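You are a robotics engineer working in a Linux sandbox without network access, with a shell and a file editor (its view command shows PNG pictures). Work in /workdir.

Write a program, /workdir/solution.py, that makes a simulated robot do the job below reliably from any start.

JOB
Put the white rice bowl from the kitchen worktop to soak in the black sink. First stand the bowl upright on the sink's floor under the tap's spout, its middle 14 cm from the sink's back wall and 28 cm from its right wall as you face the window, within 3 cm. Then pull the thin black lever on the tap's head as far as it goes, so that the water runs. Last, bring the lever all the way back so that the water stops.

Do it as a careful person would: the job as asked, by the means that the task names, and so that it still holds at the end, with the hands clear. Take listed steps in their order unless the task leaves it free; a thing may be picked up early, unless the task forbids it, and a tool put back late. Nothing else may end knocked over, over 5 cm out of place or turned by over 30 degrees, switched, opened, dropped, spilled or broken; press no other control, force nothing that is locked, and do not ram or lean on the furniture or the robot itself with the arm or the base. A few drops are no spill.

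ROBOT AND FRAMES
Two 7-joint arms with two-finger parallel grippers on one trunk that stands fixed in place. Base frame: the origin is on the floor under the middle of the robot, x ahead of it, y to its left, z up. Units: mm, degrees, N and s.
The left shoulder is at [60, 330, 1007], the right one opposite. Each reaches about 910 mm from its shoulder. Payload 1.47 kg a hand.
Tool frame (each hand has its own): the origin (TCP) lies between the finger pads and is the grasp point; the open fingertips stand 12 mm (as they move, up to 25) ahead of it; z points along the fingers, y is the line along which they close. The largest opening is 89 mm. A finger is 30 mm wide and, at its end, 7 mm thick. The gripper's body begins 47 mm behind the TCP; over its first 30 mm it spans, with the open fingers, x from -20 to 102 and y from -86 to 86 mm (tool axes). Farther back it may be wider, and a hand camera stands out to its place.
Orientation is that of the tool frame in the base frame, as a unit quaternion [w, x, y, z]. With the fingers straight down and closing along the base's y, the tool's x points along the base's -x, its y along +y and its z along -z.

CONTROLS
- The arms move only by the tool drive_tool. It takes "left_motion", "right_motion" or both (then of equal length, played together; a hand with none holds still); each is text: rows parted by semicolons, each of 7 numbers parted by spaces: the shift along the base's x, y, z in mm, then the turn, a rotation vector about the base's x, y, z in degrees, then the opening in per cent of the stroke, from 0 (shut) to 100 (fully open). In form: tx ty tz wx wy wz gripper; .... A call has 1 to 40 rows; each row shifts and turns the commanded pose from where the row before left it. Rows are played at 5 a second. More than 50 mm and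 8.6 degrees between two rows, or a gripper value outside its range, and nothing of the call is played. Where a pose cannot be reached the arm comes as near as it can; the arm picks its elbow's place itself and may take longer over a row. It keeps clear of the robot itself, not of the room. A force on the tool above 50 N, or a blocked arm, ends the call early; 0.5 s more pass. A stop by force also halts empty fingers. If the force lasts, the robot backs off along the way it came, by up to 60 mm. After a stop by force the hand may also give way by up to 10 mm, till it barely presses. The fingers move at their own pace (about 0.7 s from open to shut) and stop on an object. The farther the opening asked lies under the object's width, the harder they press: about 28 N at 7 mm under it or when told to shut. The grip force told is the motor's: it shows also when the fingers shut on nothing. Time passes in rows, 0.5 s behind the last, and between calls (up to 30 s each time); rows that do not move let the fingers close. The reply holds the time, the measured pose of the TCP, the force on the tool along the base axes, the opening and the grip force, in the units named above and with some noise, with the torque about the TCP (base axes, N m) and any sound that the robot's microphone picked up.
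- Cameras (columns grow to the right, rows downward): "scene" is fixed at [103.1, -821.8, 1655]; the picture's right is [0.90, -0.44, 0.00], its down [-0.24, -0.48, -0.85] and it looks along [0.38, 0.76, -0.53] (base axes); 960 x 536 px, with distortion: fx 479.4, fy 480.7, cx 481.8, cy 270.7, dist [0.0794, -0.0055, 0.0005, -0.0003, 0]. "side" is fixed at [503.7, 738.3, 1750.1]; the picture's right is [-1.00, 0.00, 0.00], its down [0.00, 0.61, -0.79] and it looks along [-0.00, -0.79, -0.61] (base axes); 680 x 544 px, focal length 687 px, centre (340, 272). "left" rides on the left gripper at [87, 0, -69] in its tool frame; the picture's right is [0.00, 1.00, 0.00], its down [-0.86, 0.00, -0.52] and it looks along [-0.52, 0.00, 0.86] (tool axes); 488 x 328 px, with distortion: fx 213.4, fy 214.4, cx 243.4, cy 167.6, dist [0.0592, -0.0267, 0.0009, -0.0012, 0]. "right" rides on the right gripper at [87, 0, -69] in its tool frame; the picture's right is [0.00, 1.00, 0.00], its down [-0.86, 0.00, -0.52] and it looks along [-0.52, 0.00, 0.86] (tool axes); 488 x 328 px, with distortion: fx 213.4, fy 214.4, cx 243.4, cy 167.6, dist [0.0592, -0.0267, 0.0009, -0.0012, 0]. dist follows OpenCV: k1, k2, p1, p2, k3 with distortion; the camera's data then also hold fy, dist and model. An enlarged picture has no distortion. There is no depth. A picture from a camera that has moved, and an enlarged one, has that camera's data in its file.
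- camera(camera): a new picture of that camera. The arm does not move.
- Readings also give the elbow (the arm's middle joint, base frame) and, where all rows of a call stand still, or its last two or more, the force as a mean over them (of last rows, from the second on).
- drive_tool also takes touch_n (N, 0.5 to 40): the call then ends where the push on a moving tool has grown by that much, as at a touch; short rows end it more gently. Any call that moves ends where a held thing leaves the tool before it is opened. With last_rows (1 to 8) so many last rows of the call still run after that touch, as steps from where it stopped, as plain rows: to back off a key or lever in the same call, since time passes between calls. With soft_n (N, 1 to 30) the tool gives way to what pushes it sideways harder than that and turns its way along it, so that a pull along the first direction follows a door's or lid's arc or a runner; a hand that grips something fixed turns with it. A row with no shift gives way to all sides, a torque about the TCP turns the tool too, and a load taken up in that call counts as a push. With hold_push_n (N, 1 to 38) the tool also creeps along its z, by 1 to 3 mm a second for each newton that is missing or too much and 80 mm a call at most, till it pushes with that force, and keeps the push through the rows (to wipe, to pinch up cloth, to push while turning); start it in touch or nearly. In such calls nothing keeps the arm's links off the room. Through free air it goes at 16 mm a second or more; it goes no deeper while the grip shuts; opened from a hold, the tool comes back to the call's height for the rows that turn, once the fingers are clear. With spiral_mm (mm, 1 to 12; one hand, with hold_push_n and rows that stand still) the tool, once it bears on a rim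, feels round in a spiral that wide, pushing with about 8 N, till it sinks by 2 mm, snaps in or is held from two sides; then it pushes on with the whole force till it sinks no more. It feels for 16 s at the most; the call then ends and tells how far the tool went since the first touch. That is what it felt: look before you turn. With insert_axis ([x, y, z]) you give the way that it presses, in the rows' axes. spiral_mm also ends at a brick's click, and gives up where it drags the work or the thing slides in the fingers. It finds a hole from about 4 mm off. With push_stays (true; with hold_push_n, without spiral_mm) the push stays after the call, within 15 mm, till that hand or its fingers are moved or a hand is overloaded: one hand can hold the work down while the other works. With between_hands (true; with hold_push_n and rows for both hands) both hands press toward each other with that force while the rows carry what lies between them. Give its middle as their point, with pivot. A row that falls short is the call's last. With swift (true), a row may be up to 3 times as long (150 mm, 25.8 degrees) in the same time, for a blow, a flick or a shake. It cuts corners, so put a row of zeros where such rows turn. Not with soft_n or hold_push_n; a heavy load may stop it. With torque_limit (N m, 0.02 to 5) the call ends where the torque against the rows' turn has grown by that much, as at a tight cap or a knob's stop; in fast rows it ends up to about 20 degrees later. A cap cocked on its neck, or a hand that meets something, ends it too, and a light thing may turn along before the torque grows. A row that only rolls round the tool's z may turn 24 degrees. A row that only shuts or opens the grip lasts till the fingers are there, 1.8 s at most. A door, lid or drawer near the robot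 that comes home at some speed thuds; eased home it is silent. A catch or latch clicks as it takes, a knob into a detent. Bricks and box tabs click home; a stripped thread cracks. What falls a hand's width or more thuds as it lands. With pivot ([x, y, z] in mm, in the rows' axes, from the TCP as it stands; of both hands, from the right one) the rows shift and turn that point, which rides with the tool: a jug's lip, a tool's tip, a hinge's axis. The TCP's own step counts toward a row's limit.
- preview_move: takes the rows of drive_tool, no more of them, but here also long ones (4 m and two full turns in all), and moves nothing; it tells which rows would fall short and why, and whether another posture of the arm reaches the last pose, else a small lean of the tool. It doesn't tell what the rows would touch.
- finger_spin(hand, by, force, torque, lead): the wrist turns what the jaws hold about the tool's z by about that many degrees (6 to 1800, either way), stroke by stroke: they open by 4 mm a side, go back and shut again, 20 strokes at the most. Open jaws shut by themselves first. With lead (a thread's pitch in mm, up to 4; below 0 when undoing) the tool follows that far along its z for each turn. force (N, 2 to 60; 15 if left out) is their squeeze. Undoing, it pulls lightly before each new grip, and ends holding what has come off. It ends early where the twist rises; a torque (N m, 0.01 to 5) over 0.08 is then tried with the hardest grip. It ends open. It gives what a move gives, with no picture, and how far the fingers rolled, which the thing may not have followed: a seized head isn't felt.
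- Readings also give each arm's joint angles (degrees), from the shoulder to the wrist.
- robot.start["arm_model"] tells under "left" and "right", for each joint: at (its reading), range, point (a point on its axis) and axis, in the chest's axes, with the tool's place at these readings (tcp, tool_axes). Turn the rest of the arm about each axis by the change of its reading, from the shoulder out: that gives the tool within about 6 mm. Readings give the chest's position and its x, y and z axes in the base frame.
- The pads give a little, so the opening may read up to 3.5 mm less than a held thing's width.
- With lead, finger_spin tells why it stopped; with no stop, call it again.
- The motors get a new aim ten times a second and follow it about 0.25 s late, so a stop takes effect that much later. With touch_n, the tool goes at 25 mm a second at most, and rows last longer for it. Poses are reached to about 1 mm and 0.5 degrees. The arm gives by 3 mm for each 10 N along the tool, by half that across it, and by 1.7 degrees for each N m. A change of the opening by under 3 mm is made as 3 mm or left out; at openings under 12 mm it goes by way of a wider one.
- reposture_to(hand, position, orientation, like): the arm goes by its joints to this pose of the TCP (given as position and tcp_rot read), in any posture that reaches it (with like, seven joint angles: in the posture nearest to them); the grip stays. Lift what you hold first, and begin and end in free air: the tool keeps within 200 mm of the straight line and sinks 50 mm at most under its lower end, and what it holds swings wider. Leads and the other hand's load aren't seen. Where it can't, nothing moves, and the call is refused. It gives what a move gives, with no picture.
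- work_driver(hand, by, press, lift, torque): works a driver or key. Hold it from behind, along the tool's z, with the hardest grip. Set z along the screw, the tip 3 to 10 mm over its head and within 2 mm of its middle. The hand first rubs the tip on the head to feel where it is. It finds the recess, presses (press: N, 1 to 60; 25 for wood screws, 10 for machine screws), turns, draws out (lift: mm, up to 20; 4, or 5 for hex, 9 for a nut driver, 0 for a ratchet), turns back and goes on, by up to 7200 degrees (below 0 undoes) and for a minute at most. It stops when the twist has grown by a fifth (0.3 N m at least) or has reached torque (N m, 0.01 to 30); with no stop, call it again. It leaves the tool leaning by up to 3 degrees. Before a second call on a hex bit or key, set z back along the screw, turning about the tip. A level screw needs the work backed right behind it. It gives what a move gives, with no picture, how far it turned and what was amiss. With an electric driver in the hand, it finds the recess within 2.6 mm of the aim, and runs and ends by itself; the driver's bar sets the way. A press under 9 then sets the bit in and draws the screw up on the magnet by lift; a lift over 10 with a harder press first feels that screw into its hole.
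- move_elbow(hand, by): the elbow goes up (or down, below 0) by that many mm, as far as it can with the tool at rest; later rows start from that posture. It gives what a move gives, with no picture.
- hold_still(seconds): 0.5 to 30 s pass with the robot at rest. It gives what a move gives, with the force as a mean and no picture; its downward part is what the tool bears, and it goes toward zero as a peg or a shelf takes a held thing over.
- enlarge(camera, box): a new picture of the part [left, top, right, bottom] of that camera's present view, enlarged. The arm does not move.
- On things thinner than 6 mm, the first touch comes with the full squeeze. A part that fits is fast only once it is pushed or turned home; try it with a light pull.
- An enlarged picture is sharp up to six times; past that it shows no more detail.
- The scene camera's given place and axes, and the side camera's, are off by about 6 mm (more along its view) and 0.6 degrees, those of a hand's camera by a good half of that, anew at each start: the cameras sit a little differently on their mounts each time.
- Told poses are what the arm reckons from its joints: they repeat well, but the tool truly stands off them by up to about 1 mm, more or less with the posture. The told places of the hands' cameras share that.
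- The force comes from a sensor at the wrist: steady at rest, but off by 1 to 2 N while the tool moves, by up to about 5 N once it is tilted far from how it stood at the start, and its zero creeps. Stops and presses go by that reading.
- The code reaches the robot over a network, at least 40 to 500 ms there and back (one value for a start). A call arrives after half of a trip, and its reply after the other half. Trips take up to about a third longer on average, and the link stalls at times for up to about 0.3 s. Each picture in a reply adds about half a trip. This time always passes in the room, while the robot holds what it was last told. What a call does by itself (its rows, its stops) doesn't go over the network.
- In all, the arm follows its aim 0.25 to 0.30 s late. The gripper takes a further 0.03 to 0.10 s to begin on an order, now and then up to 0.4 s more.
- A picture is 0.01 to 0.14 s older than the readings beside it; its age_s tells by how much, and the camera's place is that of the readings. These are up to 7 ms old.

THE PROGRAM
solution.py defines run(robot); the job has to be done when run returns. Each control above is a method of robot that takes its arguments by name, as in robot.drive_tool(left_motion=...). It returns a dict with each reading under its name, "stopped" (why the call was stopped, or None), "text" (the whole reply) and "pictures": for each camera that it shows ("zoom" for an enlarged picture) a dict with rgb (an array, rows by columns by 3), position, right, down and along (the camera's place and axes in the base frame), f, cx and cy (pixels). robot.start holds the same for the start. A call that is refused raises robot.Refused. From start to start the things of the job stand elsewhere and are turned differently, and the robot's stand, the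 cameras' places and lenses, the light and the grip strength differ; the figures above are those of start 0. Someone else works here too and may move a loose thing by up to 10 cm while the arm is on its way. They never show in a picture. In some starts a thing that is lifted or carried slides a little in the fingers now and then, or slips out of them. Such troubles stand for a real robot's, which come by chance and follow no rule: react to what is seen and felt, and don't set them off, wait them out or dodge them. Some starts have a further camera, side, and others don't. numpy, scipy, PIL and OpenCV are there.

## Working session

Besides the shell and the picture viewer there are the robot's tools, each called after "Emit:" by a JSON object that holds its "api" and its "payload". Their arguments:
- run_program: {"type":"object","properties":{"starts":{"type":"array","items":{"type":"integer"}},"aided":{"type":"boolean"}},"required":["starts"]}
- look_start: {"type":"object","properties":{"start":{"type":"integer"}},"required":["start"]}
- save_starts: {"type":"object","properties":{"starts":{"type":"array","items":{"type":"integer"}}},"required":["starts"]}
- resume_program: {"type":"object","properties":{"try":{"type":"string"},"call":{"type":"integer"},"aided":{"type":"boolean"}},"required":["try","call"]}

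Start 0 reads:
t: 0.0
left_position: [327.4, 329.8, 1229.3]
left_tcp_rot: [0.0, 0.0, 1.0, 0.0]
left_force: [0.0, 0.0, 0.0]
left_torque: [0.0, 0.0, 0.0]
left_width: 88.8
left_gripper_force: 0.0
left_joint angles: [86.5, -50.9, -32.7, 97.1, -30.7, 124.7, -134.3]
left_elbow: [76.0, 531.1, 1225.9]
right_position: [293.9, -128.0, 1351.2]
right_tcp_rot: [-0.001, -0.001, 1.0, 0.0]
right_force: [0.0, 0.0, 0.0]
right_torque: [0.0, 0.0, 0.0]
right_width: 88.8
right_gripper_force: 0.0
right_joint angles: [37.5, -1.3, 3.2, 46.3, 0.1, 135.1, -139.3]
right_elbow: [95.1, -299.9, 1301.0]
chest position: [0.0, 0.1, 1007.1]
chest axes: [[1.0, 0.0, 0.0], [0.0, 1.0, 0.0], [0.0, 0.0, 1.0]]
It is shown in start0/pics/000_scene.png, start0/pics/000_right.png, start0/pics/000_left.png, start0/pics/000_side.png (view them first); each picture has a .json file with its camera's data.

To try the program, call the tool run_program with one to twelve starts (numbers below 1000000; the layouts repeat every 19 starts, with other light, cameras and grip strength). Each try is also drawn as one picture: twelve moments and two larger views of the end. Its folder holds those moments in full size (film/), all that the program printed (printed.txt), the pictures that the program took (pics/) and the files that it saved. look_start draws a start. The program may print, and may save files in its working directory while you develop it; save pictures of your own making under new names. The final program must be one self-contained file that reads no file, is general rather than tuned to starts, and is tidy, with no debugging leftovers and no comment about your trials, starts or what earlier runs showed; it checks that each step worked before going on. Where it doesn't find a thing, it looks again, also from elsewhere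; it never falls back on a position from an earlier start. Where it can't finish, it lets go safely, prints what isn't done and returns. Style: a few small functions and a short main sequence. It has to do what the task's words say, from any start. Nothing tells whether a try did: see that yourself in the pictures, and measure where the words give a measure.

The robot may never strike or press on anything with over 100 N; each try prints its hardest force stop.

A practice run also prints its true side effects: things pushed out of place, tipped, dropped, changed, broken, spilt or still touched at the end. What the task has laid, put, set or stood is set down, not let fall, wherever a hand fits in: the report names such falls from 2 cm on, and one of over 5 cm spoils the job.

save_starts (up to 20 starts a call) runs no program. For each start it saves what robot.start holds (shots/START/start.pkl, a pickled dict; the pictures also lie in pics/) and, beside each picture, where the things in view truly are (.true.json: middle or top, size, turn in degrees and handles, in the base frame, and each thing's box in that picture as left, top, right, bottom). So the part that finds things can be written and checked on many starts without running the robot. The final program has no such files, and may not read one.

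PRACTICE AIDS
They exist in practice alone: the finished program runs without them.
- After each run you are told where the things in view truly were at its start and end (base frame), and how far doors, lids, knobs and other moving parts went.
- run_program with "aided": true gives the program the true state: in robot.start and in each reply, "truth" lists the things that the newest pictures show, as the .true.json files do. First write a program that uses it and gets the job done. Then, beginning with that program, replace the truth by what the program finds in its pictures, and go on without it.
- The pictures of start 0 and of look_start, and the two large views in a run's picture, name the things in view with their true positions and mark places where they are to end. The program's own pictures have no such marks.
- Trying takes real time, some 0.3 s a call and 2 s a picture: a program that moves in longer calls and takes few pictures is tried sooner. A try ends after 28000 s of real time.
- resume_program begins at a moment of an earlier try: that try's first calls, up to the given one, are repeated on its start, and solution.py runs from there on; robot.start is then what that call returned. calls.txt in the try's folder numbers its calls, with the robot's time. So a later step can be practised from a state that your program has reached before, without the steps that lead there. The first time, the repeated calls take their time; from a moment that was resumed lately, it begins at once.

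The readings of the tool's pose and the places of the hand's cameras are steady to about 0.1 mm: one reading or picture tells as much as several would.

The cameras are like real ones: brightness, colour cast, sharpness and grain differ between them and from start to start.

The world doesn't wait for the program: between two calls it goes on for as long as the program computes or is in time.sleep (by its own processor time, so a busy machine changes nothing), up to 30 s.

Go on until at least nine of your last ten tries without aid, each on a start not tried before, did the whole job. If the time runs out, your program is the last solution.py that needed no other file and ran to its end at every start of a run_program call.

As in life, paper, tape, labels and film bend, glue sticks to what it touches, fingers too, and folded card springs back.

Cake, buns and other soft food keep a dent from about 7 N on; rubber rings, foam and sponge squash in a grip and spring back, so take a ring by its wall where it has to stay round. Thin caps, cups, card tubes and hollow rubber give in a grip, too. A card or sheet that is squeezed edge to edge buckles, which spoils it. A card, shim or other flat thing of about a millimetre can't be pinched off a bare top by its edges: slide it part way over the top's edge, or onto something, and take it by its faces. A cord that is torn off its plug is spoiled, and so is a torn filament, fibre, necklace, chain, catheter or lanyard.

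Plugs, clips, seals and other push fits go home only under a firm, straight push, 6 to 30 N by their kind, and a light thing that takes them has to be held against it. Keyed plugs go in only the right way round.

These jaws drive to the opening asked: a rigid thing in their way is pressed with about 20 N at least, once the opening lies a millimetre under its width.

```bash
cd /workdir; ls -laR . | head -50; for f in start0/pics/*.json; do echo $f; cat $f; echo; done; nproc; python3 -V
```

```text
.:
total 16
drwxr-xr-x  4 agent agent 4096 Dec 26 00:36 .
drwxr-xr-x 22 root  root  4096 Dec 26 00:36 ..
drwxr-xr-x  2 agent agent 4096 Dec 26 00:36 pics
drwxr-xr-x  3 agent agent 4096 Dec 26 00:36 start0

./pics:
total 8
drwxr-xr-x 2 agent agent 4096 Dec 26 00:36 .
drwxr-xr-x 4 agent agent 4096 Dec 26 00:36 ..

./start0:
total 12
drwxr-xr-x 3 agent agent 4096 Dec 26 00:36 .
drwxr-xr-x 4 agent agent 4096 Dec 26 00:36 ..
drwxr-xr-x 2 agent agent 4096 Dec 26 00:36 pics

./start0/pics:
total 1608
drwxr-xr-x 2 agent agent   4096 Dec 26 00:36 .
drwxr-xr-x 3 agent agent   4096 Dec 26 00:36 ..
-rw-r--r-- 1 agent agent    269 Jan  1  1970 000_left.json
-rw-r--r-- 1 agent agent 183672 Jan  1  1970 000_left.png
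-rw-r--r-- 1 agent agent    273 Jan  1  1970 000_right.json
-rw-r--r-- 1 agent agent 237852 Jan  1  1970 000_right.png
-rw-r--r-- 1 agent agent    276 Jan  1  1970 000_scene.json
-rw-r--r-- 1 agent agent 685899 Jan  1  1970 000_scene.png
-rw-r--r-- 1 agent agent    193 Jan  1  1970 000_side.json
-rw-r--r-- 1 agent agent 507666 Jan  1  1970 000_side.png
start0/pics/000_left.json
{"position": [241.0, 329.7, 1297.8], "right": [0.0, 1.0, 0.0003], "down": [0.8562, -0.0002, 0.5165], "along": [0.5165, 0.0002, -0.8562], "f": 213.4, "cx": 243.4, "cy": 167.6, "fy": 214.4, "dist": [0.0592, -0.0267, 0.0009, -0.0012, 0], "model": "radial", "age_s": 0.119}
start0/pics/000_right.json
{"position": [207.7, -129.2, 1421.1], "right": [-0.0002, 1.0, -0.0007], "down": [0.857, 0.0005, 0.5153], "along": [0.5153, -0.0006, -0.857], "f": 213.4, "cx": 243.4, "cy": 167.6, "fy": 214.4, "dist": [0.0592, -0.0267, 0.0009, -0.0012, 0], "model": "radial", "age_s": 0.126}
start0/pics/000_scene.json
{"position": [103.1, -821.8, 1655.0], "right": [0.8961, -0.4438, 0.0], "down": [-0.2369, -0.4784, -0.8456], "along": [0.3752, 0.7578, -0.5338], "f": 479.4, "cx": 481.8, "cy": 270.7, "fy": 480.7, "dist": [0.0794, -0.0055, 0.0005, -0.0003, 0], "model": "radial", "age_s": 0.108}
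start0/pics/000_side.json
{"position": [503.7, 738.3, 1750.1], "right": [-1.0, 0.0015, 0.0], "down": [0.0009, 0.6106, -0.7919], "along": [-0.0012, -0.7919, -0.6106], "f": 687.0, "cx": 340.0, "cy": 272.0, "age_s": 0.116}
2
Python 3.13.15
```

View /workdir/start0/pics/000_scene.png

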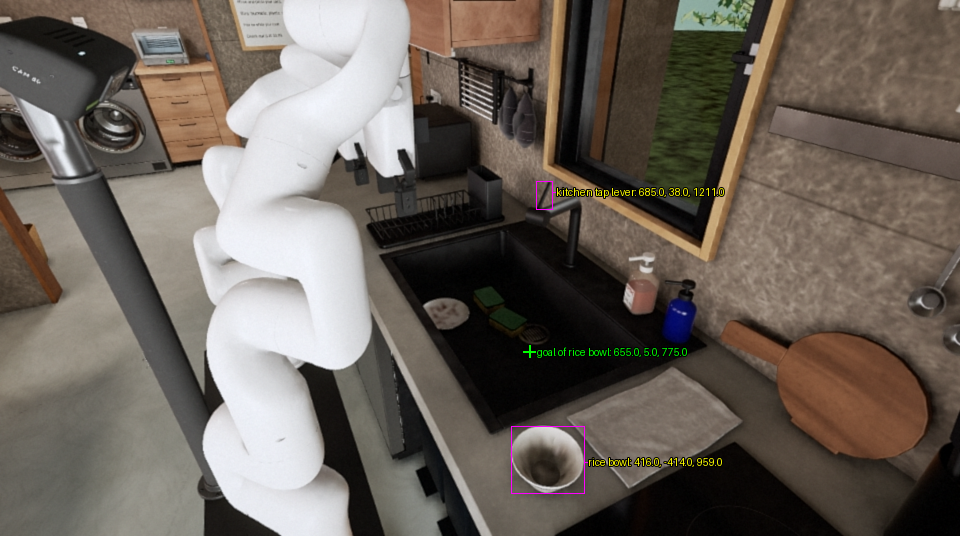

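View /workdir/start0/pics/000_right.png

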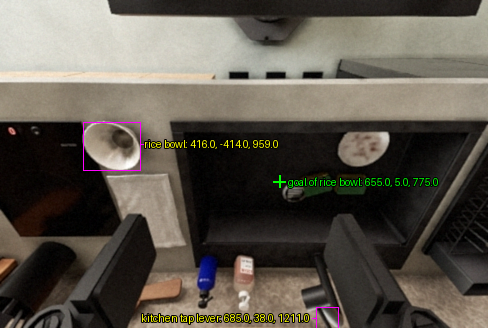

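View /workdir/start0/pics/000_left.png

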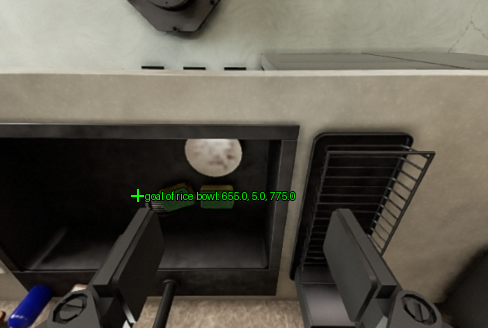

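View /workdir/start0/pics/000_side.png

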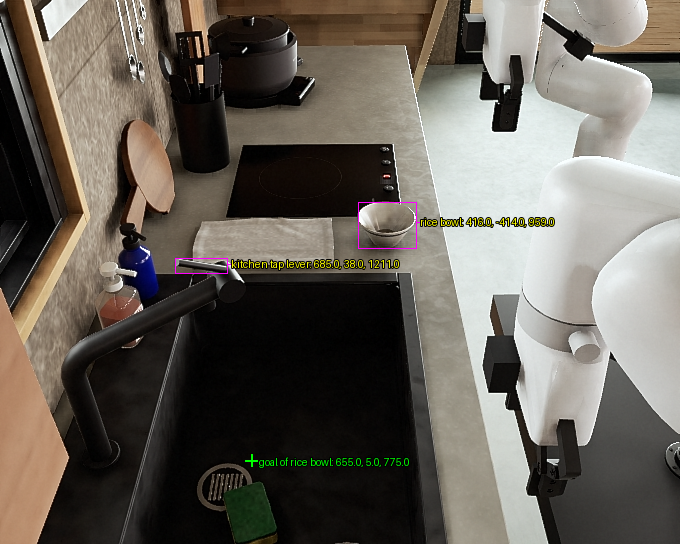

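Emit:
{"api": "save_starts", "payload": {"starts": [0,1,2,3,4,5,6,7,8,9,10,11,12,13,14,15,16,17,18]}}

```text
shots/0: start.pkl, pics/000_scene.true.json, pics/000_right.true.json, pics/000_left.true.json, pics/000_side.true.json
shots/1: start.pkl, pics/000_scene.true.json, pics/000_right.true.json, pics/000_left.true.json, pics/000_side.true.json
shots/2: start.pkl, pics/000_scene.true.json, pics/000_right.true.json, pics/000_left.true.json, pics/000_side.true.json
shots/3: start.pkl, pics/000_scene.true.json, pics/000_right.true.json, pics/000_left.true.json, pics/000_side.true.json
shots/4: start.pkl, pics/000_scene.true.json, pics/000_right.true.json, pics/000_left.true.json, pics/000_side.true.json
shots/5: start.pkl, pics/000_scene.true.json, pics/000_right.true.json, pics/000_left.true.json, pics/000_side.true.json
shots/6: start.pkl, pics/000_scene.true.json, pics/000_right.true.json, pics/000_left.true.json, pics/000_side.true.json
shots/7: start.pkl, pics/000_scene.true.json, pics/000_right.true.json, pics/000_left.true.json, pics/000_side.true.json
shots/8: start.pkl, pics/000_scene.true.json, pics/000_right.true.json, pics/000_left.true.json, pics/000_side.true.json
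shots/9: start.pkl, pics/000_scene.true.json, pics/000_right.true.json, pics/000_left.true.json, pics/000_side.true.json
shots/10: start.pkl, pics/000_scene.true.json, pics/000_right.true.json, pics/000_left.true.json, pics/000_side.true.json
shots/11: start.pkl, pics/000_scene.true.json, pics/000_right.true.json, pics/000_left.true.json, pics/000_side.true.json
shots/12: start.pkl, pics/000_scene.true.json, pics/000_right.true.json, pics/000_left.true.json, pics/000_side.true.json
shots/13: start.pkl, pics/000_scene.true.json, pics/000_right.true.json, pics/000_left.true.json, pics/000_side.true.json
shots/14: start.pkl, pics/000_scene.true.json, pics/000_right.true.json, pics/000_left.true.json, pics/000_side.true.json
shots/15: start.pkl, pics/000_scene.true.json, pics/000_right.true.json, pics/000_left.true.json, pics/000_side.true.json
shots/16: start.pkl, pics/000_scene.true.json, pics/000_right.true.json, pics/000_left.true.json, pics/000_side.true.json
shots/17: start.pkl, pics/000_scene.true.json, pics/000_right.true.json, pics/000_left.true.json, pics/000_side.true.json
shots/18: start.pkl, pics/000_scene.true.json, pics/000_right.true.json, pics/000_left.true.json, pics/000_side.true.json
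```

```bash
cd /workdir; ls shots/0 shots/0/pics; for c in scene right left side; do cat shots/0/pics/000_$c.true.json; echo; done; python3 -c "
import pickle
d=pickle.load(open('shots/0/start.pkl','rb'))
for k,v in d.items():
    if k=='pictures':
        for c,p in v.items(): print(c,{a:(b.shape if a=='rgb' else b) for a,b in p.items()})
    else: print(k,':',v)
"
```

```text
shots/0:
pics
start.pkl

shots/0/pics:
000_left.json
000_left.png
000_left.true.json
000_right.json
000_right.png
000_right.true.json
000_scene.json
000_scene.png
000_scene.true.json
000_side.json
000_side.png
000_side.true.json
{"time_s": 0.0, "things": [{"name": "rice bowl", "centre": [416.0, -414.0, 959.0], "size": [116.0, 116.0, 57.0], "yaw": 89.0, "tilt": 0, "foot_top_z": [930.0, 987.0], "box": [511, 426, 584, 493]}, {"name": "kitchen sink", "top": [595.0, 65.0, 775.0], "size": [620.0, 340.0], "yaw": -90.0}, {"name": "kitchen tap lever", "centre": [685.0, 38.0, 1211.0], "handles": [[700.0, 48.0, 1223.0]], "moves": "turns", "axis": [0.57, -0.82, 0.0], "pivot": [660.0, 20.0, 1171.0], "now": -0.0, "shut_open": [0.0, 40.0], "box": [536, 181, 552, 209]}]}
{"time_s": 0.0, "things": [{"name": "rice bowl", "centre": [416.0, -414.0, 959.0], "size": [116.0, 116.0, 57.0], "yaw": 89.0, "tilt": 0, "foot_top_z": [930.0, 987.0], "box": [83, 122, 140, 170]}, {"name": "kitchen sink", "top": [595.0, 65.0, 775.0], "size": [620.0, 340.0], "yaw": -90.0}, {"name": "kitchen tap lever", "centre": [685.0, 38.0, 1211.0], "handles": [[700.0, 48.0, 1223.0]], "moves": "turns", "axis": [0.57, -0.82, 0.0], "pivot": [660.0, 20.0, 1171.0], "now": -0.0, "shut_open": [0.0, 40.0], "box": [316, 307, 338, 339]}]}
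{"time_s": 0.0, "things": [{"name": "rice bowl", "centre": [416.0, -414.0, 959.0], "size": [116.0, 116.0, 57.0], "yaw": 89.0, "tilt": 0, "foot_top_z": [930.0, 987.0]}, {"name": "kitchen sink", "top": [595.0, 65.0, 775.0], "size": [620.0, 340.0], "yaw": -90.0}, {"name": "kitchen tap lever", "centre": [685.0, 38.0, 1211.0], "handles": [[700.0, 48.0, 1223.0]], "moves": "turns", "axis": [0.57, -0.82, 0.0], "pivot": [660.0, 20.0, 1171.0], "now": -0.0, "shut_open": [0.0, 40.0]}]}
{"time_s": 0.0, "things": [{"name": "rice bowl", "centre": [416.0, -414.0, 959.0], "size": [116.0, 116.0, 57.0], "yaw": 89.0, "tilt": 0, "foot_top_z": [930.0, 987.0], "box": [358, 202, 416, 248]}, {"name": "kitchen sink", "top": [595.0, 65.0, 775.0], "size": [620.0, 340.0], "yaw": -90.0}, {"name": "kitchen tap lever", "centre": [685.0, 38.0, 1211.0], "handles": [[700.0, 48.0, 1223.0]], "moves": "turns", "axis": [0.57, -0.82, 0.0], "pivot": [660.0, 20.0, 1171.0], "now": -0.0, "shut_open": [0.0, 40.0], "box": [175, 258, 227, 273]}]}
stopped : None
text : t: 0.0
left_position: [327.4, 329.8, 1229.3]
left_tcp_rot: [0.0, 0.0, 1.0, 0.0]
left_force: [0.0, 0.0, 0.0]
left_torque: [0.0, 0.0, 0.0]
left_width: 88.8
left_gripper_force: 0.0
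left_joint angles: [86.5, -50.9, -32.7, 97.1, -30.7, 124.7, -134.3]
left_elbow: [76.0, 531.1, 1225.9]
right_position: [293.9, -128.0, 1351.2]
right_tcp_rot: [-0.001, -0.001, 1.0, 0.0]
right_force: [0.0, 0.0, 0.0]
right_torque: [0.0, 0.0, 0.0]
right_width: 88.8
right_gripper_force: 0.0
right_joint angles: [37.5, -1.3, 3.2, 46.3, 0.1, 135.1, -139.3]
right_elbow: [95.1, -299.9, 1301.0]
chest position: [0.0, 0.1, 1007.1]
chest axes: [[1.0, 0.0, 0.0], [0.0, 1.0, 0.0], [0.0, 0.0, 1.0]]
t : 0.0
left_position : [327.4, 329.8, 1229.3]
left_tcp_rot : [0.0, 0.0, 1.0, 0.0]
left_force : [0.0, 0.0, 0.0]
left_torque : [0.0, 0.0, 0.0]
left_width : 88.8
left_gripper_force : 0.0
left_joint angles : [86.5, -50.9, -32.7, 97.1, -30.7, 124.7, -134.3]
left_elbow : [76.0, 531.1, 1225.9]
right_position : [293.9, -128.0, 1351.2]
right_tcp_rot : [-0.001, -0.001, 1.0, 0.0]
right_force : [0.0, 0.0, 0.0]
right_torque : [0.0, 0.0, 0.0]
right_width : 88.8
right_gripper_force : 0.0
right_joint angles : [37.5, -1.3, 3.2, 46.3, 0.1, 135.1, -139.3]
right_elbow : [95.1, -299.9, 1301.0]
chest position : [0.0, 0.1, 1007.1]
chest axes : [[1.0, 0.0, 0.0], [0.0, 1.0, 0.0], [0.0, 0.0, 1.0]]
scene {'position': array([ 103.1, -821.8, 1655. ]), 'right': array([ 0.8961, -0.4438,  0.    ]), 'down': array([-0.2369, -0.4784, -0.8456]), 'along': array([ 0.3752,  0.7578, -0.5338]), 'f': 479.4, 'cx': 481.8, 'cy': 270.7, 'fy': 480.7, 'dist': array([ 0.0794, -0.0055,  0.0005, -0.0003,  0.    ]), 'model': 'radial', 'age_s': 0.108, 'rgb': (536, 960, 3)}
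right {'position': array([ 207.7, -129.2, 1421.1]), 'right': array([-2.e-04,  1.e+00, -7.e-04]), 'down': array([8.570e-01, 5.000e-04, 5.153e-01]), 'along': array([ 5.153e-01, -6.000e-04, -8.570e-01]), 'f': 213.4, 'cx': 243.4, 'cy': 167.6, 'fy': 214.4, 'dist': array([ 0.0592, -0.0267,  0.0009, -0.0012,  0.    ]), 'model': 'radial', 'age_s': 0.126, 'rgb': (328, 488, 3)}
left {'position': array([ 241. ,  329.7, 1297.8]), 'right': array([0.e+00, 1.e+00, 3.e-04]), 'down': array([ 8.562e-01, -2.000e-04,  5.165e-01]), 'along': array([ 5.165e-01,  2.000e-04, -8.562e-01]), 'f': 213.4, 'cx': 243.4, 'cy': 167.6, 'fy': 214.4, 'dist': array([ 0.0592, -0.0267,  0.0009, -0.0012,  0.    ]), 'model': 'radial', 'age_s': 0.119, 'rgb': (328, 488, 3)}
side {'position': array([ 503.7,  738.3, 1750.1]), 'right': array([-1.    ,  0.0015,  0.    ]), 'down': array([ 0.0009,  0.6106, -0.7919]), 'along': array([-0.0012, -0.7919, -0.6106]), 'f': 687.0, 'cx': 340.0, 'cy': 272.0, 'age_s': 0.116, 'rgb': (544, 680, 3)}
arm_model : {'left': {'at': [86.47, -50.89, -32.71, 97.12, -30.71, 124.72, -134.25], 'range': [[-175.0, 175.0], [-116.0, 118.0], [-175.0, 175.0], [-3.0, 181.0], [-175.0, 175.0], [-95.0, 178.0], [-175.0, 175.0]], 'point': [[60.0, 330.0, 0.0], [60.0, 330.0, 0.0], [46.0, 556.9, 184.8], [76.0, 530.9, 219.1], [274.3, 384.1, 469.0], [274.3, 384.1, 469.0], [327.4, 329.7, 372.0]], 'axis': [[0.0, 0.0, -1.0], [0.9981, 0.0616, 0.0], [0.0478, -0.7745, -0.6308], [0.8188, 0.392, -0.4193], [-0.5736, 0.5886, -0.5697], [0.716, 0.6981, 0.0004], [-0.0004, -0.0002, 1.0]], 'slides': [False, False, False, False, False, False, False], 'tcp': [327.4, 329.7, 222.2], 'tool_axes': [[-1.0, -0.0004, -0.0004], [-0.0004, 1.0, 0.0002], [0.0004, 0.0002, -1.0]]}, 'right': {'at': [37.53, -1.28, 3.15, 46.28, 0.12, 135.07, -139.3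], 'range': [[-175.0, 175.0], [-116.0, 118.0], [-175.0, 175.0], [-3.0, 181.0], [-175.0, 175.0], [-95.0, 178.0], [-175.0, 175.0]], 'point': [[60.0, -330.0, 0.0], [60.0, -330.0, 0.0], [54.8, -334.0, 292.9], [94.6, -299.8, 294.1], [236.5, -177.4, 591.1], [236.5, -177.4, 591.1], [293.9, -127.8, 494.0]], 'axis': [[0.0, 0.0, 1.0], [-0.6091, 0.7931, 0.0], [-0.0178, -0.0136, 0.9998], [-0.6518, 0.7584, -0.0012], [0.5356, 0.4615, 0.7072], [-0.6529, 0.7574, 0.0002], [-0.001, -0.0005, -1.0]], 'slides': [False, False, False, False, False, False, False], 'tcp': [293.8, -127.9, 344.2], 'tool_axes': [[-1.0, -0.001, 0.001], [-0.001, 1.0, -0.0005], [-0.001, -0.0005, -1.0]]}}
```

```bash
cd /workdir; python3 -c "
import pickle,json,numpy as np
for s in range(19):
    d=pickle.load(open(f'shots/{s}/start.pkl','rb'))
    t=json.load(open(f'shots/{s}/pics/000_scene.true.json'))['things']
    print(s, list(d['pictures']), 'L',d['left_position'],'R',d['right_position'],d['right_tcp_rot'], 'chest', d['chest position'], d['chest axes'][0])
    for x in t: print('    ',{k:v for k,v in x.items() if k not in ('moves',)})
    p=d['pictures']['scene']; print('     scene',p['position'],p['along'],p['f'],p['rgb'].shape, d['pictures']['right']['f'], d['pictures']['right']['rgb'].shape)
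"
python3 -c "
from PIL import Image
for cam,w,h,nc in (('scene',640,357,3),('right',488,328,4),('left',488,328,4)):
  for part,(a,b) in enumerate(((0,12),(12,19))):
    n=b-a
    im=Image.new('RGB',(w*nc,h*((n+nc-1)//nc)))
    for i,s in enumerate(range(a,b)):
        im.paste(Image.open(f'shots/{s}/pics/000_{cam}.png').resize((w,h)),((i%nc)*w,(i//nc)*h))
    im.save(f'pics/m_{cam}{part}.png')
"
```

```text
0 ['scene', 'right', 'left', 'side'] L [327.4, 329.8, 1229.3] R [293.9, -128.0, 1351.2] [-0.001, -0.001, 1.0, 0.0] chest [0.0, 0.1, 1007.1] [1.0, 0.0, 0.0]
     {'name': 'rice bowl', 'centre': [416.0, -414.0, 959.0], 'size': [116.0, 116.0, 57.0], 'yaw': 89.0, 'tilt': 0, 'foot_top_z': [930.0, 987.0], 'box': [511, 426, 584, 493]}
     {'name': 'kitchen sink', 'top': [595.0, 65.0, 775.0], 'size': [620.0, 340.0], 'yaw': -90.0}
     {'name': 'kitchen tap lever', 'centre': [685.0, 38.0, 1211.0], 'handles': [[700.0, 48.0, 1223.0]], 'axis': [0.57, -0.82, 0.0], 'pivot': [660.0, 20.0, 1171.0], 'now': -0.0, 'shut_open': [0.0, 40.0], 'box': [536, 181, 552, 209]}
     scene [ 103.1 -821.8 1655. ] [ 0.3752  0.7578 -0.5338] 479.4 (536, 960, 3) 213.4 (328, 488, 3)
1 ['scene', 'right', 'left', 'side'] L [327.2, 330.3, 1229.6] R [271.0, -170.2, 1351.9] [0.001, -0.001, 1.0, 0.0] chest [0.1, -0.2, 1006.9] [1.0, 0.0, 0.0]
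     {'name': 'rice bowl', 'centre': [397.0, -494.0, 959.0], 'size': [116.0, 116.0, 57.0], 'yaw': 91.0, 'tilt': 0, 'foot_top_z': [930.0, 987.0], 'box': [527, 188, 584, 236]}
     {'name': 'kitchen sink', 'top': [645.0, 15.0, 775.0], 'size': [620.0, 340.0], 'yaw': -90.0}
     {'name': 'kitchen tap lever', 'centre': [735.0, -12.0, 1211.0], 'handles': [[750.0, -2.0, 1223.0]], 'axis': [0.57, -0.82, 0.0], 'pivot': [710.0, -30.0, 1171.0], 'now': -0.0, 'shut_open': [0.0, 40.0], 'box': [305, 299, 357, 308]}
     scene [ 530.5  579.1 1867.5] [ 0.0127 -0.7    -0.714 ] 676.2 (536, 960, 3) 213.4 (328, 488, 3)
2 ['scene', 'right', 'left', 'side'] L [287.1, 141.8, 1351.8] R [327.0, -329.9, 1229.5] [0.0, 0.0, 1.0, 0.0] chest [-0.0, 0.0, 1007.0] [1.0, 0.0, 0.0]
     {'name': 'rice bowl', 'centre': [471.0, -215.0, 959.0], 'size': [116.0, 116.0, 57.0], 'yaw': 91.0, 'tilt': 0, 'foot_top_z': [930.0, 987.0], 'box': [533, 243, 582, 283]}
     {'name': 'kitchen sink', 'top': [645.0, 215.0, 775.0], 'size': [620.0, 340.0], 'yaw': -90.0}
     {'name': 'kitchen tap lever', 'centre': [735.0, 188.0, 1211.0], 'handles': [[750.0, 198.0, 1223.0]], 'axis': [0.57, -0.82, 0.0], 'pivot': [710.0, 170.0, 1171.0], 'now': -0.0, 'shut_open': [0.0, 40.0], 'box': [380, 247, 417, 263]}
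     {'name': 'induction hob minus button', 'centre': [450.0, -455.0, 936.0], 'handles': [[450.0, -455.0, 939.0]], 'axis': [0.0, 0.0, -1.0], 'now': -0.0, 'shut_open': [0.0, 3.0], 'box': [568, 222, 576, 228]}
     {'name': 'induction hob plus button', 'centre': [450.0, -575.0, 936.0], 'handles': [[450.0, -575.0, 939.0]], 'axis': [0.0, 0.0, -1.0], 'now': -0.0, 'shut_open': [0.0, 3.0], 'box': [570, 201, 578, 206]}
     {'name': 'induction hob power button', 'centre': [450.0, -640.0, 936.0], 'handles': [[450.0, -640.0, 939.0]], 'axis': [0.0, 0.0, -1.0], 'now': -0.0, 'shut_open': [0.0, 3.0], 'box': [572, 191, 580, 196]}
     scene [ 419.5 1216.  1889.4] [ 0.1332 -0.8202 -0.5563] 711.2 (536, 960, 3) 213.4 (328, 488, 3)
3 ['scene', 'right', 'left', 'side'] L [260.1, 187.3, 1352.1] R [327.7, -329.6, 1229.6] [0.002, -0.001, 1.0, 0.001] chest [0.1, 0.1, 1007.1] [1.0, 0.0, 0.0]
     {'name': 'rice bowl', 'centre': [421.0, -246.0, 959.0], 'size': [116.0, 116.0, 57.0], 'yaw': -180.0, 'tilt': 0, 'foot_top_z': [930.0, 987.0], 'box': [471, 423, 546, 492]}
     {'name': 'kitchen sink', 'top': [645.0, 215.0, 775.0], 'size': [620.0, 340.0], 'yaw': -90.0}
     {'name': 'kitchen tap lever', 'centre': [735.0, 188.0, 1211.0], 'handles': [[750.0, 198.0, 1223.0]], 'axis': [0.57, -0.82, 0.0], 'pivot': [710.0, 170.0, 1171.0], 'now': -0.0, 'shut_open': [0.0, 40.0], 'box': [617, 190, 640, 218]}
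     {'name': 'induction hob minus button', 'centre': [450.0, -455.0, 936.0], 'handles': [[450.0, -455.0, 939.0]], 'axis': [0.0, 0.0, -1.0], 'now': -0.0, 'shut_open': [0.0, 3.0]}
     {'name': 'induction hob plus button', 'centre': [450.0, -575.0, 936.0], 'handles': [[450.0, -575.0, 939.0]], 'axis': [0.0, 0.0, -1.0], 'now': -0.0, 'shut_open': [0.0, 3.0]}
     {'name': 'induction hob power button', 'centre': [450.0, -640.0, 936.0], 'handles': [[450.0, -640.0, 939.0]], 'axis': [0.0, 0.0, -1.0], 'now': -0.0, 'shut_open': [0.0, 3.0]}
     scene [ 347.1 -768.6 1616.1] [ 0.0676  0.8624 -0.5017] 484.1 (536, 960, 3) 213.4 (328, 488, 3)
4 ['scene', 'right', 'left', 'side'] L [251.2, 198.1, 1351.2] R [307.7, -89.3, 1350.5] [0.001, 0.001, 1.0, 0.001] chest [0.1, -0.1, 1006.9] [1.0, -0.0002, 0.0]
     {'name': 'rice bowl', 'centre': [609.0, -198.0, 959.0], 'size': [116.0, 116.0, 57.0], 'yaw': 0.0, 'tilt': 0, 'foot_top_z': [930.0, 987.0], 'box': [526, 231, 589, 284]}
     {'name': 'kitchen sink', 'top': [795.0, 265.0, 775.0], 'size': [620.0, 340.0], 'yaw': -90.0}
     {'name': 'kitchen tap lever', 'centre': [885.0, 237.0, 1211.0], 'handles': [[900.0, 248.0, 1223.0]], 'axis': [0.57, -0.82, 0.0], 'pivot': [860.0, 220.0, 1171.0], 'now': -0.0, 'shut_open': [0.0, 40.0], 'box': [229, 253, 286, 276]}
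     scene [ 307.8  737.9 1882.7] [ 0.311  -0.6419 -0.7009] 711.2 (536, 960, 3) 213.4 (328, 488, 3)
5 ['scene', 'right', 'left', 'side'] L [281.0, 153.0, 1351.8] R [308.8, -88.5, 1350.3] [0.0, 0.001, 1.0, 0.002] chest [-0.1, 0.1, 1007.0] [1.0, -0.0002, 0.0]
     {'name': 'rice bowl', 'centre': [456.0, -255.0, 959.0], 'size': [116.0, 116.0, 57.0], 'yaw': 180.0, 'tilt': 0, 'foot_top_z': [930.0, 987.0], 'box': [363, 409, 438, 476]}
     {'name': 'kitchen sink', 'top': [645.0, 215.0, 775.0], 'size': [620.0, 340.0], 'yaw': -90.0}
     {'name': 'kitchen tap lever', 'centre': [735.0, 187.0, 1211.0], 'handles': [[750.0, 198.0, 1223.0]], 'axis': [0.57, -0.82, 0.0], 'pivot': [710.0, 170.0, 1171.0], 'now': -0.0, 'shut_open': [0.0, 40.0], 'box': [597, 202, 630, 228]}
     scene [ 732.4 -744.  1605.3] [-0.2262  0.8366 -0.4989] 489.5 (536, 960, 3) 213.4 (328, 488, 3)
6 ['scene', 'right', 'left', 'side'] L [283.9, 148.9, 1351.4] R [326.9, -330.5, 1229.8] [0.001, -0.001, 1.0, -0.001] chest [-0.1, -0.0, 1006.9] [1.0, 0.0, 0.0]
     {'name': 'rice bowl', 'centre': [398.0, -255.0, 959.0], 'size': [116.0, 116.0, 57.0], 'yaw': 91.0, 'tilt': 0, 'foot_top_z': [930.0, 987.0], 'box': [527, 193, 587, 243]}
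     {'name': 'kitchen sink', 'top': [645.0, 215.0, 775.0], 'size': [620.0, 340.0], 'yaw': -90.0}
     {'name': 'kitchen tap lever', 'centre': [735.0, 188.0, 1211.0], 'handles': [[750.0, 198.0, 1223.0]], 'axis': [0.57, -0.82, 0.0], 'pivot': [710.0, 170.0, 1171.0], 'now': -0.0, 'shut_open': [0.0, 40.0], 'box': [296, 276, 350, 288]}
     {'name': 'induction hob minus button', 'centre': [450.0, -455.0, 936.0], 'handles': [[450.0, -455.0, 939.0]], 'axis': [0.0, 0.0, -1.0], 'now': -0.0, 'shut_open': [0.0, 3.0], 'box': [521, 169, 531, 177]}
     {'name': 'induction hob plus button', 'centre': [450.0, -575.0, 936.0], 'handles': [[450.0, -575.0, 939.0]], 'axis': [0.0, 0.0, -1.0], 'now': -0.0, 'shut_open': [0.0, 3.0], 'box': [520, 139, 529, 146]}
     {'name': 'induction hob power button', 'centre': [450.0, -640.0, 936.0], 'handles': [[450.0, -640.0, 939.0]], 'axis': [0.0, 0.0, -1.0], 'now': -0.0, 'shut_open': [0.0, 3.0], 'box': [519, 124, 528, 130]}
     scene [ 519.1  822.3 1824.4] [ 0.0182 -0.7284 -0.6849] 703.1 (536, 960, 3) 213.4 (328, 488, 3)
7 ['scene', 'right', 'left', 'side'] L [304.8, 101.0, 1351.5] R [265.3, -179.2, 1351.2] [-0.001, 0.0, 1.0, 0.0] chest [-0.0, 0.0, 1007.0] [1.0, -0.0002, 0.0]
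     {'name': 'rice bowl', 'centre': [438.0, -508.0, 959.0], 'size': [116.0, 116.0, 57.0], 'yaw': 90.0, 'tilt': 0, 'foot_top_z': [930.0, 987.0], 'box': [578, 184, 639, 234]}
     {'name': 'kitchen sink', 'top': [645.0, 15.0, 775.0], 'size': [620.0, 340.0], 'yaw': -90.0}
     {'name': 'kitchen tap lever', 'centre': [735.0, -13.0, 1211.0], 'handles': [[750.0, -2.0, 1223.0]], 'axis': [0.57, -0.82, 0.0], 'pivot': [710.0, -30.0, 1171.0], 'now': -0.0, 'shut_open': [0.0, 40.0], 'box': [337, 276, 390, 290]}
     scene [ 454.2  565.7 1881.8] [ 0.1506 -0.6779 -0.7196] 711.2 (536, 960, 3) 213.4 (328, 488, 3)
8 ['scene', 'right', 'left', 'side'] L [305.6, 96.1, 1351.8] R [271.0, -171.0, 1351.8] [0.001, 0.0, 1.0, 0.0] chest [-0.2, -0.1, 1007.2] [1.0, 0.0, 0.0]
     {'name': 'rice bowl', 'centre': [480.0, -450.0, 959.0], 'size': [116.0, 116.0, 57.0], 'yaw': -1.0, 'tilt': 0, 'foot_top_z': [930.0, 987.0], 'box': [440, 148, 481, 183]}
     {'name': 'kitchen sink', 'top': [645.0, 65.0, 775.0], 'size': [620.0, 340.0], 'yaw': -90.0}
     {'name': 'kitchen tap lever', 'centre': [735.0, 38.0, 1211.0], 'handles': [[750.0, 48.0, 1223.0]], 'axis': [0.57, -0.82, 0.0], 'pivot': [710.0, 20.0, 1171.0], 'now': -0.0, 'shut_open': [0.0, 40.0], 'box': [363, 279, 395, 296]}
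     scene [ 659.7  504.4 1961.5] [-0.1286 -0.5075 -0.852 ] 470.4 (536, 960, 3) 213.4 (328, 488, 3)
9 ['scene', 'right', 'left', 'side'] L [219.9, 232.2, 1351.9] R [327.0, -330.0, 1229.6] [0.0, 0.0, 1.0, 0.0] chest [-0.1, -0.2, 1007.0] [1.0, 0.0, 0.0]
     {'name': 'rice bowl', 'centre': [763.0, -4.0, 959.0], 'size': [116.0, 116.0, 57.0], 'yaw': 44.0, 'tilt': 0, 'foot_top_z': [930.0, 987.0], 'box': [438, 215, 484, 253]}
     {'name': 'kitchen sink', 'top': [658.0, 467.0, 775.0], 'size': [620.0, 340.0], 'yaw': -45.0}
     {'name': 'kitchen tap lever', 'centre': [741.0, 511.0, 1211.0], 'handles': [[744.0, 529.0, 1223.0]], 'axis': [0.98, -0.18, 0.0], 'pivot': [735.0, 481.0, 1171.0], 'now': -0.0, 'shut_open': [0.0, 40.0], 'box': [262, 263, 299, 271]}
     scene [-184.2 1014.2 2100.7] [ 0.4934 -0.554  -0.6706] 711.2 (536, 960, 3) 213.4 (328, 488, 3)
10 ['scene', 'right', 'left', 'side'] L [191.0, 256.0, 1351.8] R [326.8, -330.2, 1229.4] [0.0, 0.0, 1.0, 0.0] chest [-0.0, -0.1, 1007.0] [1.0, 0.0, 0.0]
     {'name': 'rice bowl', 'centre': [675.0, 140.0, 959.0], 'size': [116.0, 116.0, 57.0], 'yaw': 135.0, 'tilt': 0, 'foot_top_z': [930.0, 987.0], 'box': [444, 236, 491, 272]}
     {'name': 'kitchen sink', 'top': [516.0, 608.0, 775.0], 'size': [620.0, 340.0], 'yaw': -45.0}
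     {'name': 'kitchen tap lever', 'centre': [599.0, 652.0, 1211.0], 'handles': [[602.0, 670.0, 1223.0]], 'axis': [0.98, -0.18, 0.0], 'pivot': [594.0, 622.0, 1171.0], 'now': -0.0, 'shut_open': [0.0, 40.0], 'box': [288, 253, 325, 265]}
     scene [-390.3 1280.9 1876.4] [ 0.5614 -0.6385 -0.5264] 711.2 (536, 960, 3) 213.4 (328, 488, 3)
11 ['scene', 'right', 'left', 'side'] L [279.5, 156.6, 1352.1] R [306.2, -94.9, 1351.5] [0.0, 0.001, 1.0, 0.0] chest [0.2, -0.1, 1006.9] [1.0, -0.0002, 0.0]
     {'name': 'rice bowl', 'centre': [448.0, -196.0, 959.0], 'size': [116.0, 116.0, 57.0], 'yaw': -1.0, 'tilt': 0, 'foot_top_z': [930.0, 987.0], 'box': [479, 418, 546, 484]}
     {'name': 'kitchen sink', 'top': [645.0, 215.0, 775.0], 'size': [620.0, 340.0], 'yaw': -90.0}
     {'name': 'kitchen tap lever', 'centre': [735.0, 187.0, 1211.0], 'handles': [[750.0, 198.0, 1223.0]], 'axis': [0.57, -0.82, 0.0], 'pivot': [710.0, 170.0, 1171.0], 'now': -0.0, 'shut_open': [0.0, 40.0], 'box': [593, 180, 616, 211]}
     scene [ 324.2 -566.3 1785.1] [ 0.1497  0.7116 -0.6865] 472.1 (536, 960, 3) 213.4 (328, 488, 3)
12 ['scene', 'right', 'left', 'side'] L [280.7, 154.2, 1351.7] R [326.8, -329.8, 1229.5] [0.001, -0.001, 1.0, 0.0] chest [-0.2, 0.1, 1007.0] [1.0, 0.0, 0.0]
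     {'name': 'rice bowl', 'centre': [459.0, -245.0, 959.0], 'size': [116.0, 116.0, 57.0], 'yaw': 0.0, 'tilt': 0, 'foot_top_z': [930.0, 987.0], 'box': [455, 158, 497, 195]}
     {'name': 'kitchen sink', 'top': [645.0, 215.0, 775.0], 'size': [620.0, 340.0], 'yaw': -90.0}
     {'name': 'kitchen tap lever', 'centre': [735.0, 188.0, 1211.0], 'handles': [[750.0, 198.0, 1223.0]], 'axis': [0.57, -0.82, 0.0], 'pivot': [710.0, 170.0, 1171.0], 'now': -0.0, 'shut_open': [0.0, 40.0], 'box': [371, 276, 402, 292]}
     {'name': 'induction hob minus button', 'centre': [450.0, -455.0, 936.0], 'handles': [[450.0, -455.0, 939.0]], 'axis': [0.0, 0.0, -1.0], 'now': -0.0, 'shut_open': [0.0, 3.0], 'box': [459, 133, 466, 138]}
     {'name': 'induction hob plus button', 'centre': [450.0, -575.0, 936.0], 'handles': [[450.0, -575.0, 939.0]], 'axis': [0.0, 0.0, -1.0], 'now': -0.0, 'shut_open': [0.0, 3.0], 'box': [450, 107, 457, 113]}
     {'name': 'induction hob power button', 'centre': [450.0, -640.0, 936.0], 'handles': [[450.0, -640.0, 939.0]], 'axis': [0.0, 0.0, -1.0], 'now': -0.0, 'shut_open': [0.0, 3.0], 'box': [446, 94, 452, 100]}
     scene [ 675.3  656.7 1950.3] [-0.1374 -0.5123 -0.8477] 472.4 (536, 960, 3) 213.4 (328, 488, 3)
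13 ['scene', 'right', 'left', 'side'] L [326.3, 330.4, 1229.8] R [270.5, -172.3, 1351.7] [0.001, 0.001, 1.0, 0.0] chest [-0.1, 0.0, 1006.9] [1.0, 0.0, 0.0]
     {'name': 'rice bowl', 'centre': [502.0, -465.0, 959.0], 'size': [116.0, 116.0, 57.0], 'yaw': 1.0, 'tilt': 0, 'foot_top_z': [930.0, 987.0], 'box': [544, 422, 612, 487]}
     {'name': 'kitchen sink', 'top': [645.0, 15.0, 775.0], 'size': [620.0, 340.0], 'yaw': -90.0}
     {'name': 'kitchen tap lever', 'centre': [735.0, -12.0, 1211.0], 'handles': [[750.0, -2.0, 1223.0]], 'axis': [0.57, -0.82, 0.0], 'pivot': [710.0, -30.0, 1171.0], 'now': -0.0, 'shut_open': [0.0, 40.0], 'box': [505, 176, 516, 206]}
     scene [  82.9 -723.4 1769.7] [ 0.4864  0.6024 -0.6329] 485.3 (536, 960, 3) 213.4 (328, 488, 3)
14 ['scene', 'right', 'left', 'side'] L [272.9, 167.8, 1351.5] R [327.6, -329.7, 1230.0] [0.001, 0.0, 1.0, 0.0] chest [0.1, 0.1, 1007.1] [1.0, 0.0, 0.0]
     {'name': 'rice bowl', 'centre': [420.0, -242.0, 959.0], 'size': [116.0, 116.0, 57.0], 'yaw': 180.0, 'tilt': 0, 'foot_top_z': [930.0, 987.0], 'box': [572, 204, 637, 257]}
     {'name': 'kitchen sink', 'top': [645.0, 215.0, 775.0], 'size': [620.0, 340.0], 'yaw': -90.0}
     {'name': 'kitchen tap lever', 'centre': [735.0, 188.0, 1211.0], 'handles': [[750.0, 198.0, 1223.0]], 'axis': [0.57, -0.82, 0.0], 'pivot': [710.0, 170.0, 1171.0], 'now': -0.0, 'shut_open': [0.0, 40.0], 'box': [290, 258, 346, 276]}
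     {'name': 'induction hob minus button', 'centre': [450.0, -455.0, 936.0], 'handles': [[450.0, -455.0, 939.0]], 'axis': [0.0, 0.0, -1.0], 'now': -0.0, 'shut_open': [0.0, 3.0], 'box': [603, 167, 615, 175]}
     {'name': 'induction hob plus button', 'centre': [450.0, -575.0, 936.0], 'handles': [[450.0, -575.0, 939.0]], 'axis': [0.0, 0.0, -1.0], 'now': -0.0, 'shut_open': [0.0, 3.0], 'box': [615, 133, 626, 141]}
     {'name': 'induction hob power button', 'centre': [450.0, -640.0, 936.0], 'handles': [[450.0, -640.0, 939.0]], 'axis': [0.0, 0.0, -1.0], 'now': -0.0, 'shut_open': [0.0, 3.0], 'box': [621, 115, 631, 123]}
     scene [ 329.3  712.8 1907.4] [ 0.2186 -0.6299 -0.7453] 711.2 (536, 960, 3) 213.4 (328, 488, 3)
15 ['scene', 'right', 'left', 'side'] L [235.6, 217.5, 1351.7] R [327.1, -329.9, 1229.2] [0.0, 0.0, 1.0, -0.001] chest [-0.0, 0.2, 1007.1] [1.0, 0.0, 0.0]
     {'name': 'rice bowl', 'centre': [420.0, -30.0, 959.0], 'size': [116.0, 116.0, 57.0], 'yaw': -90.0, 'tilt': 0, 'foot_top_z': [930.0, 987.0], 'box': [575, 274, 626, 314]}
     {'name': 'kitchen sink', 'top': [645.0, 415.0, 775.0], 'size': [620.0, 340.0], 'yaw': -90.0}
     {'name': 'kitchen tap lever', 'centre': [735.0, 388.0, 1211.0], 'handles': [[750.0, 398.0, 1223.0]], 'axis': [0.57, -0.82, 0.0], 'pivot': [710.0, 370.0, 1171.0], 'now': -0.0, 'shut_open': [0.0, 40.0], 'box': [349, 226, 386, 247]}
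     {'name': 'induction hob plus button', 'centre': [450.0, -375.0, 936.0], 'handles': [[450.0, -375.0, 939.0]], 'axis': [0.0, 0.0, -1.0], 'now': -0.0, 'shut_open': [0.0, 3.0], 'box': [635, 241, 644, 247]}
     {'name': 'induction hob minus button', 'centre': [450.0, -255.0, 936.0], 'handles': [[450.0, -255.0, 939.0]], 'axis': [0.0, 0.0, -1.0], 'now': -0.0, 'shut_open': [0.0, 3.0], 'box': [618, 259, 627, 265]}
     {'name': 'induction hob power button', 'centre': [450.0, -440.0, 936.0], 'handles': [[450.0, -440.0, 939.0]], 'axis': [0.0, 0.0, -1.0], 'now': -0.0, 'shut_open': [0.0, 3.0], 'box': [644, 232, 652, 237]}
     scene [ -89.7 1307.5 1817.9] [ 0.4506 -0.748  -0.4873] 711.2 (536, 960, 3) 213.4 (328, 488, 3)
16 ['scene', 'right', 'left', 'side'] L [326.6, 329.6, 1229.1] R [278.2, -159.3, 1351.0] [-0.001, 0.001, 1.0, -0.001] chest [-0.0, -0.0, 1007.0] [1.0, -0.0002, 0.0]
     {'name': 'rice bowl', 'centre': [420.0, -430.0, 959.0], 'size': [116.0, 116.0, 57.0], 'yaw': -90.0, 'tilt': 0, 'foot_top_z': [930.0, 987.0], 'box': [561, 155, 605, 192]}
     {'name': 'kitchen sink', 'top': [645.0, 15.0, 775.0], 'size': [620.0, 340.0], 'yaw': -90.0}
     {'name': 'kitchen tap lever', 'centre': [735.0, -13.0, 1211.0], 'handles': [[750.0, -2.0, 1223.0]], 'axis': [0.57, -0.82, 0.0], 'pivot': [710.0, -30.0, 1171.0], 'now': -0.0, 'shut_open': [0.0, 40.0], 'box': [393, 215, 428, 223]}
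     scene [ 480.6  492.6 1934.9] [ 0.1176 -0.5064 -0.8542] 472.4 (536, 960, 3) 213.4 (328, 488, 3)
17 ['scene', 'right', 'left', 'side'] L [433.9, 330.0, 1229.6] R [277.9, -159.4, 1351.5] [0.0, 0.0, 1.0, 0.0] chest [-0.0, 0.1, 1007.0] [1.0, -0.0002, 0.0]
     {'name': 'rice bowl', 'centre': [420.0, -430.0, 959.0], 'size': [116.0, 116.0, 57.0], 'yaw': -90.0, 'tilt': 0, 'foot_top_z': [930.0, 987.0], 'box': [351, 408, 429, 477]}
     {'name': 'kitchen sink', 'top': [645.0, 15.0, 775.0], 'size': [620.0, 340.0], 'yaw': -90.0}
     {'name': 'kitchen tap lever', 'centre': [735.0, -13.0, 1211.0], 'handles': [[750.0, -2.0, 1223.0]], 'axis': [0.57, -0.82, 0.0], 'pivot': [710.0, -30.0, 1171.0], 'now': -0.0, 'shut_open': [0.0, 40.0], 'box': [643, 220, 683, 247]}
     {'name': 'dish rack', 'centre': [655.0, 495.0, 1004.0], 'size': [175.0, 440.0, 149.0], 'yaw': -90.0, 'tilt': 0, 'foot_top_z': [930.0, 1079.0], 'box': [556, 199, 733, 277]}
     scene [ 776.3 -895.8 1605.6] [-0.3529  0.7939 -0.4951] 517.3 (536, 960, 3) 213.4 (328, 488, 3)
18 ['scene', 'right', 'left', 'side'] L [434.3, 329.2, 1229.6] R [283.9, -148.2, 1351.6] [0.001, 0.0, 1.0, 0.0] chest [0.2, 0.0, 1007.1] [1.0, 0.0, 0.0]
     {'name': 'rice bowl', 'centre': [420.0, -430.0, 959.0], 'size': [116.0, 116.0, 57.0], 'yaw': -90.0, 'tilt': 0, 'foot_top_z': [930.0, 987.0], 'box': [546, 431, 612, 490]}
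     {'name': 'kitchen sink', 'top': [645.0, 15.0, 775.0], 'size': [620.0, 340.0], 'yaw': -90.0}
     {'name': 'kitchen tap lever', 'centre': [735.0, -12.0, 1211.0], 'handles': [[750.0, -2.0, 1223.0]], 'axis': [0.57, -0.82, 0.0], 'pivot': [710.0, -30.0, 1171.0], 'now': -0.0, 'shut_open': [0.0, 40.0], 'box': [537, 176, 548, 208]}
     {'name': 'dish rack', 'centre': [655.0, 495.0, 1004.0], 'size': [175.0, 440.0, 149.0], 'yaw': -90.0, 'tilt': 0, 'foot_top_z': [930.0, 1079.0], 'box': [302, 146, 464, 254]}
     scene [-180.7 -839.2 1997.6] [ 0.5104  0.5718 -0.6423] 661.2 (536, 960, 3) 213.4 (328, 488, 3)
```

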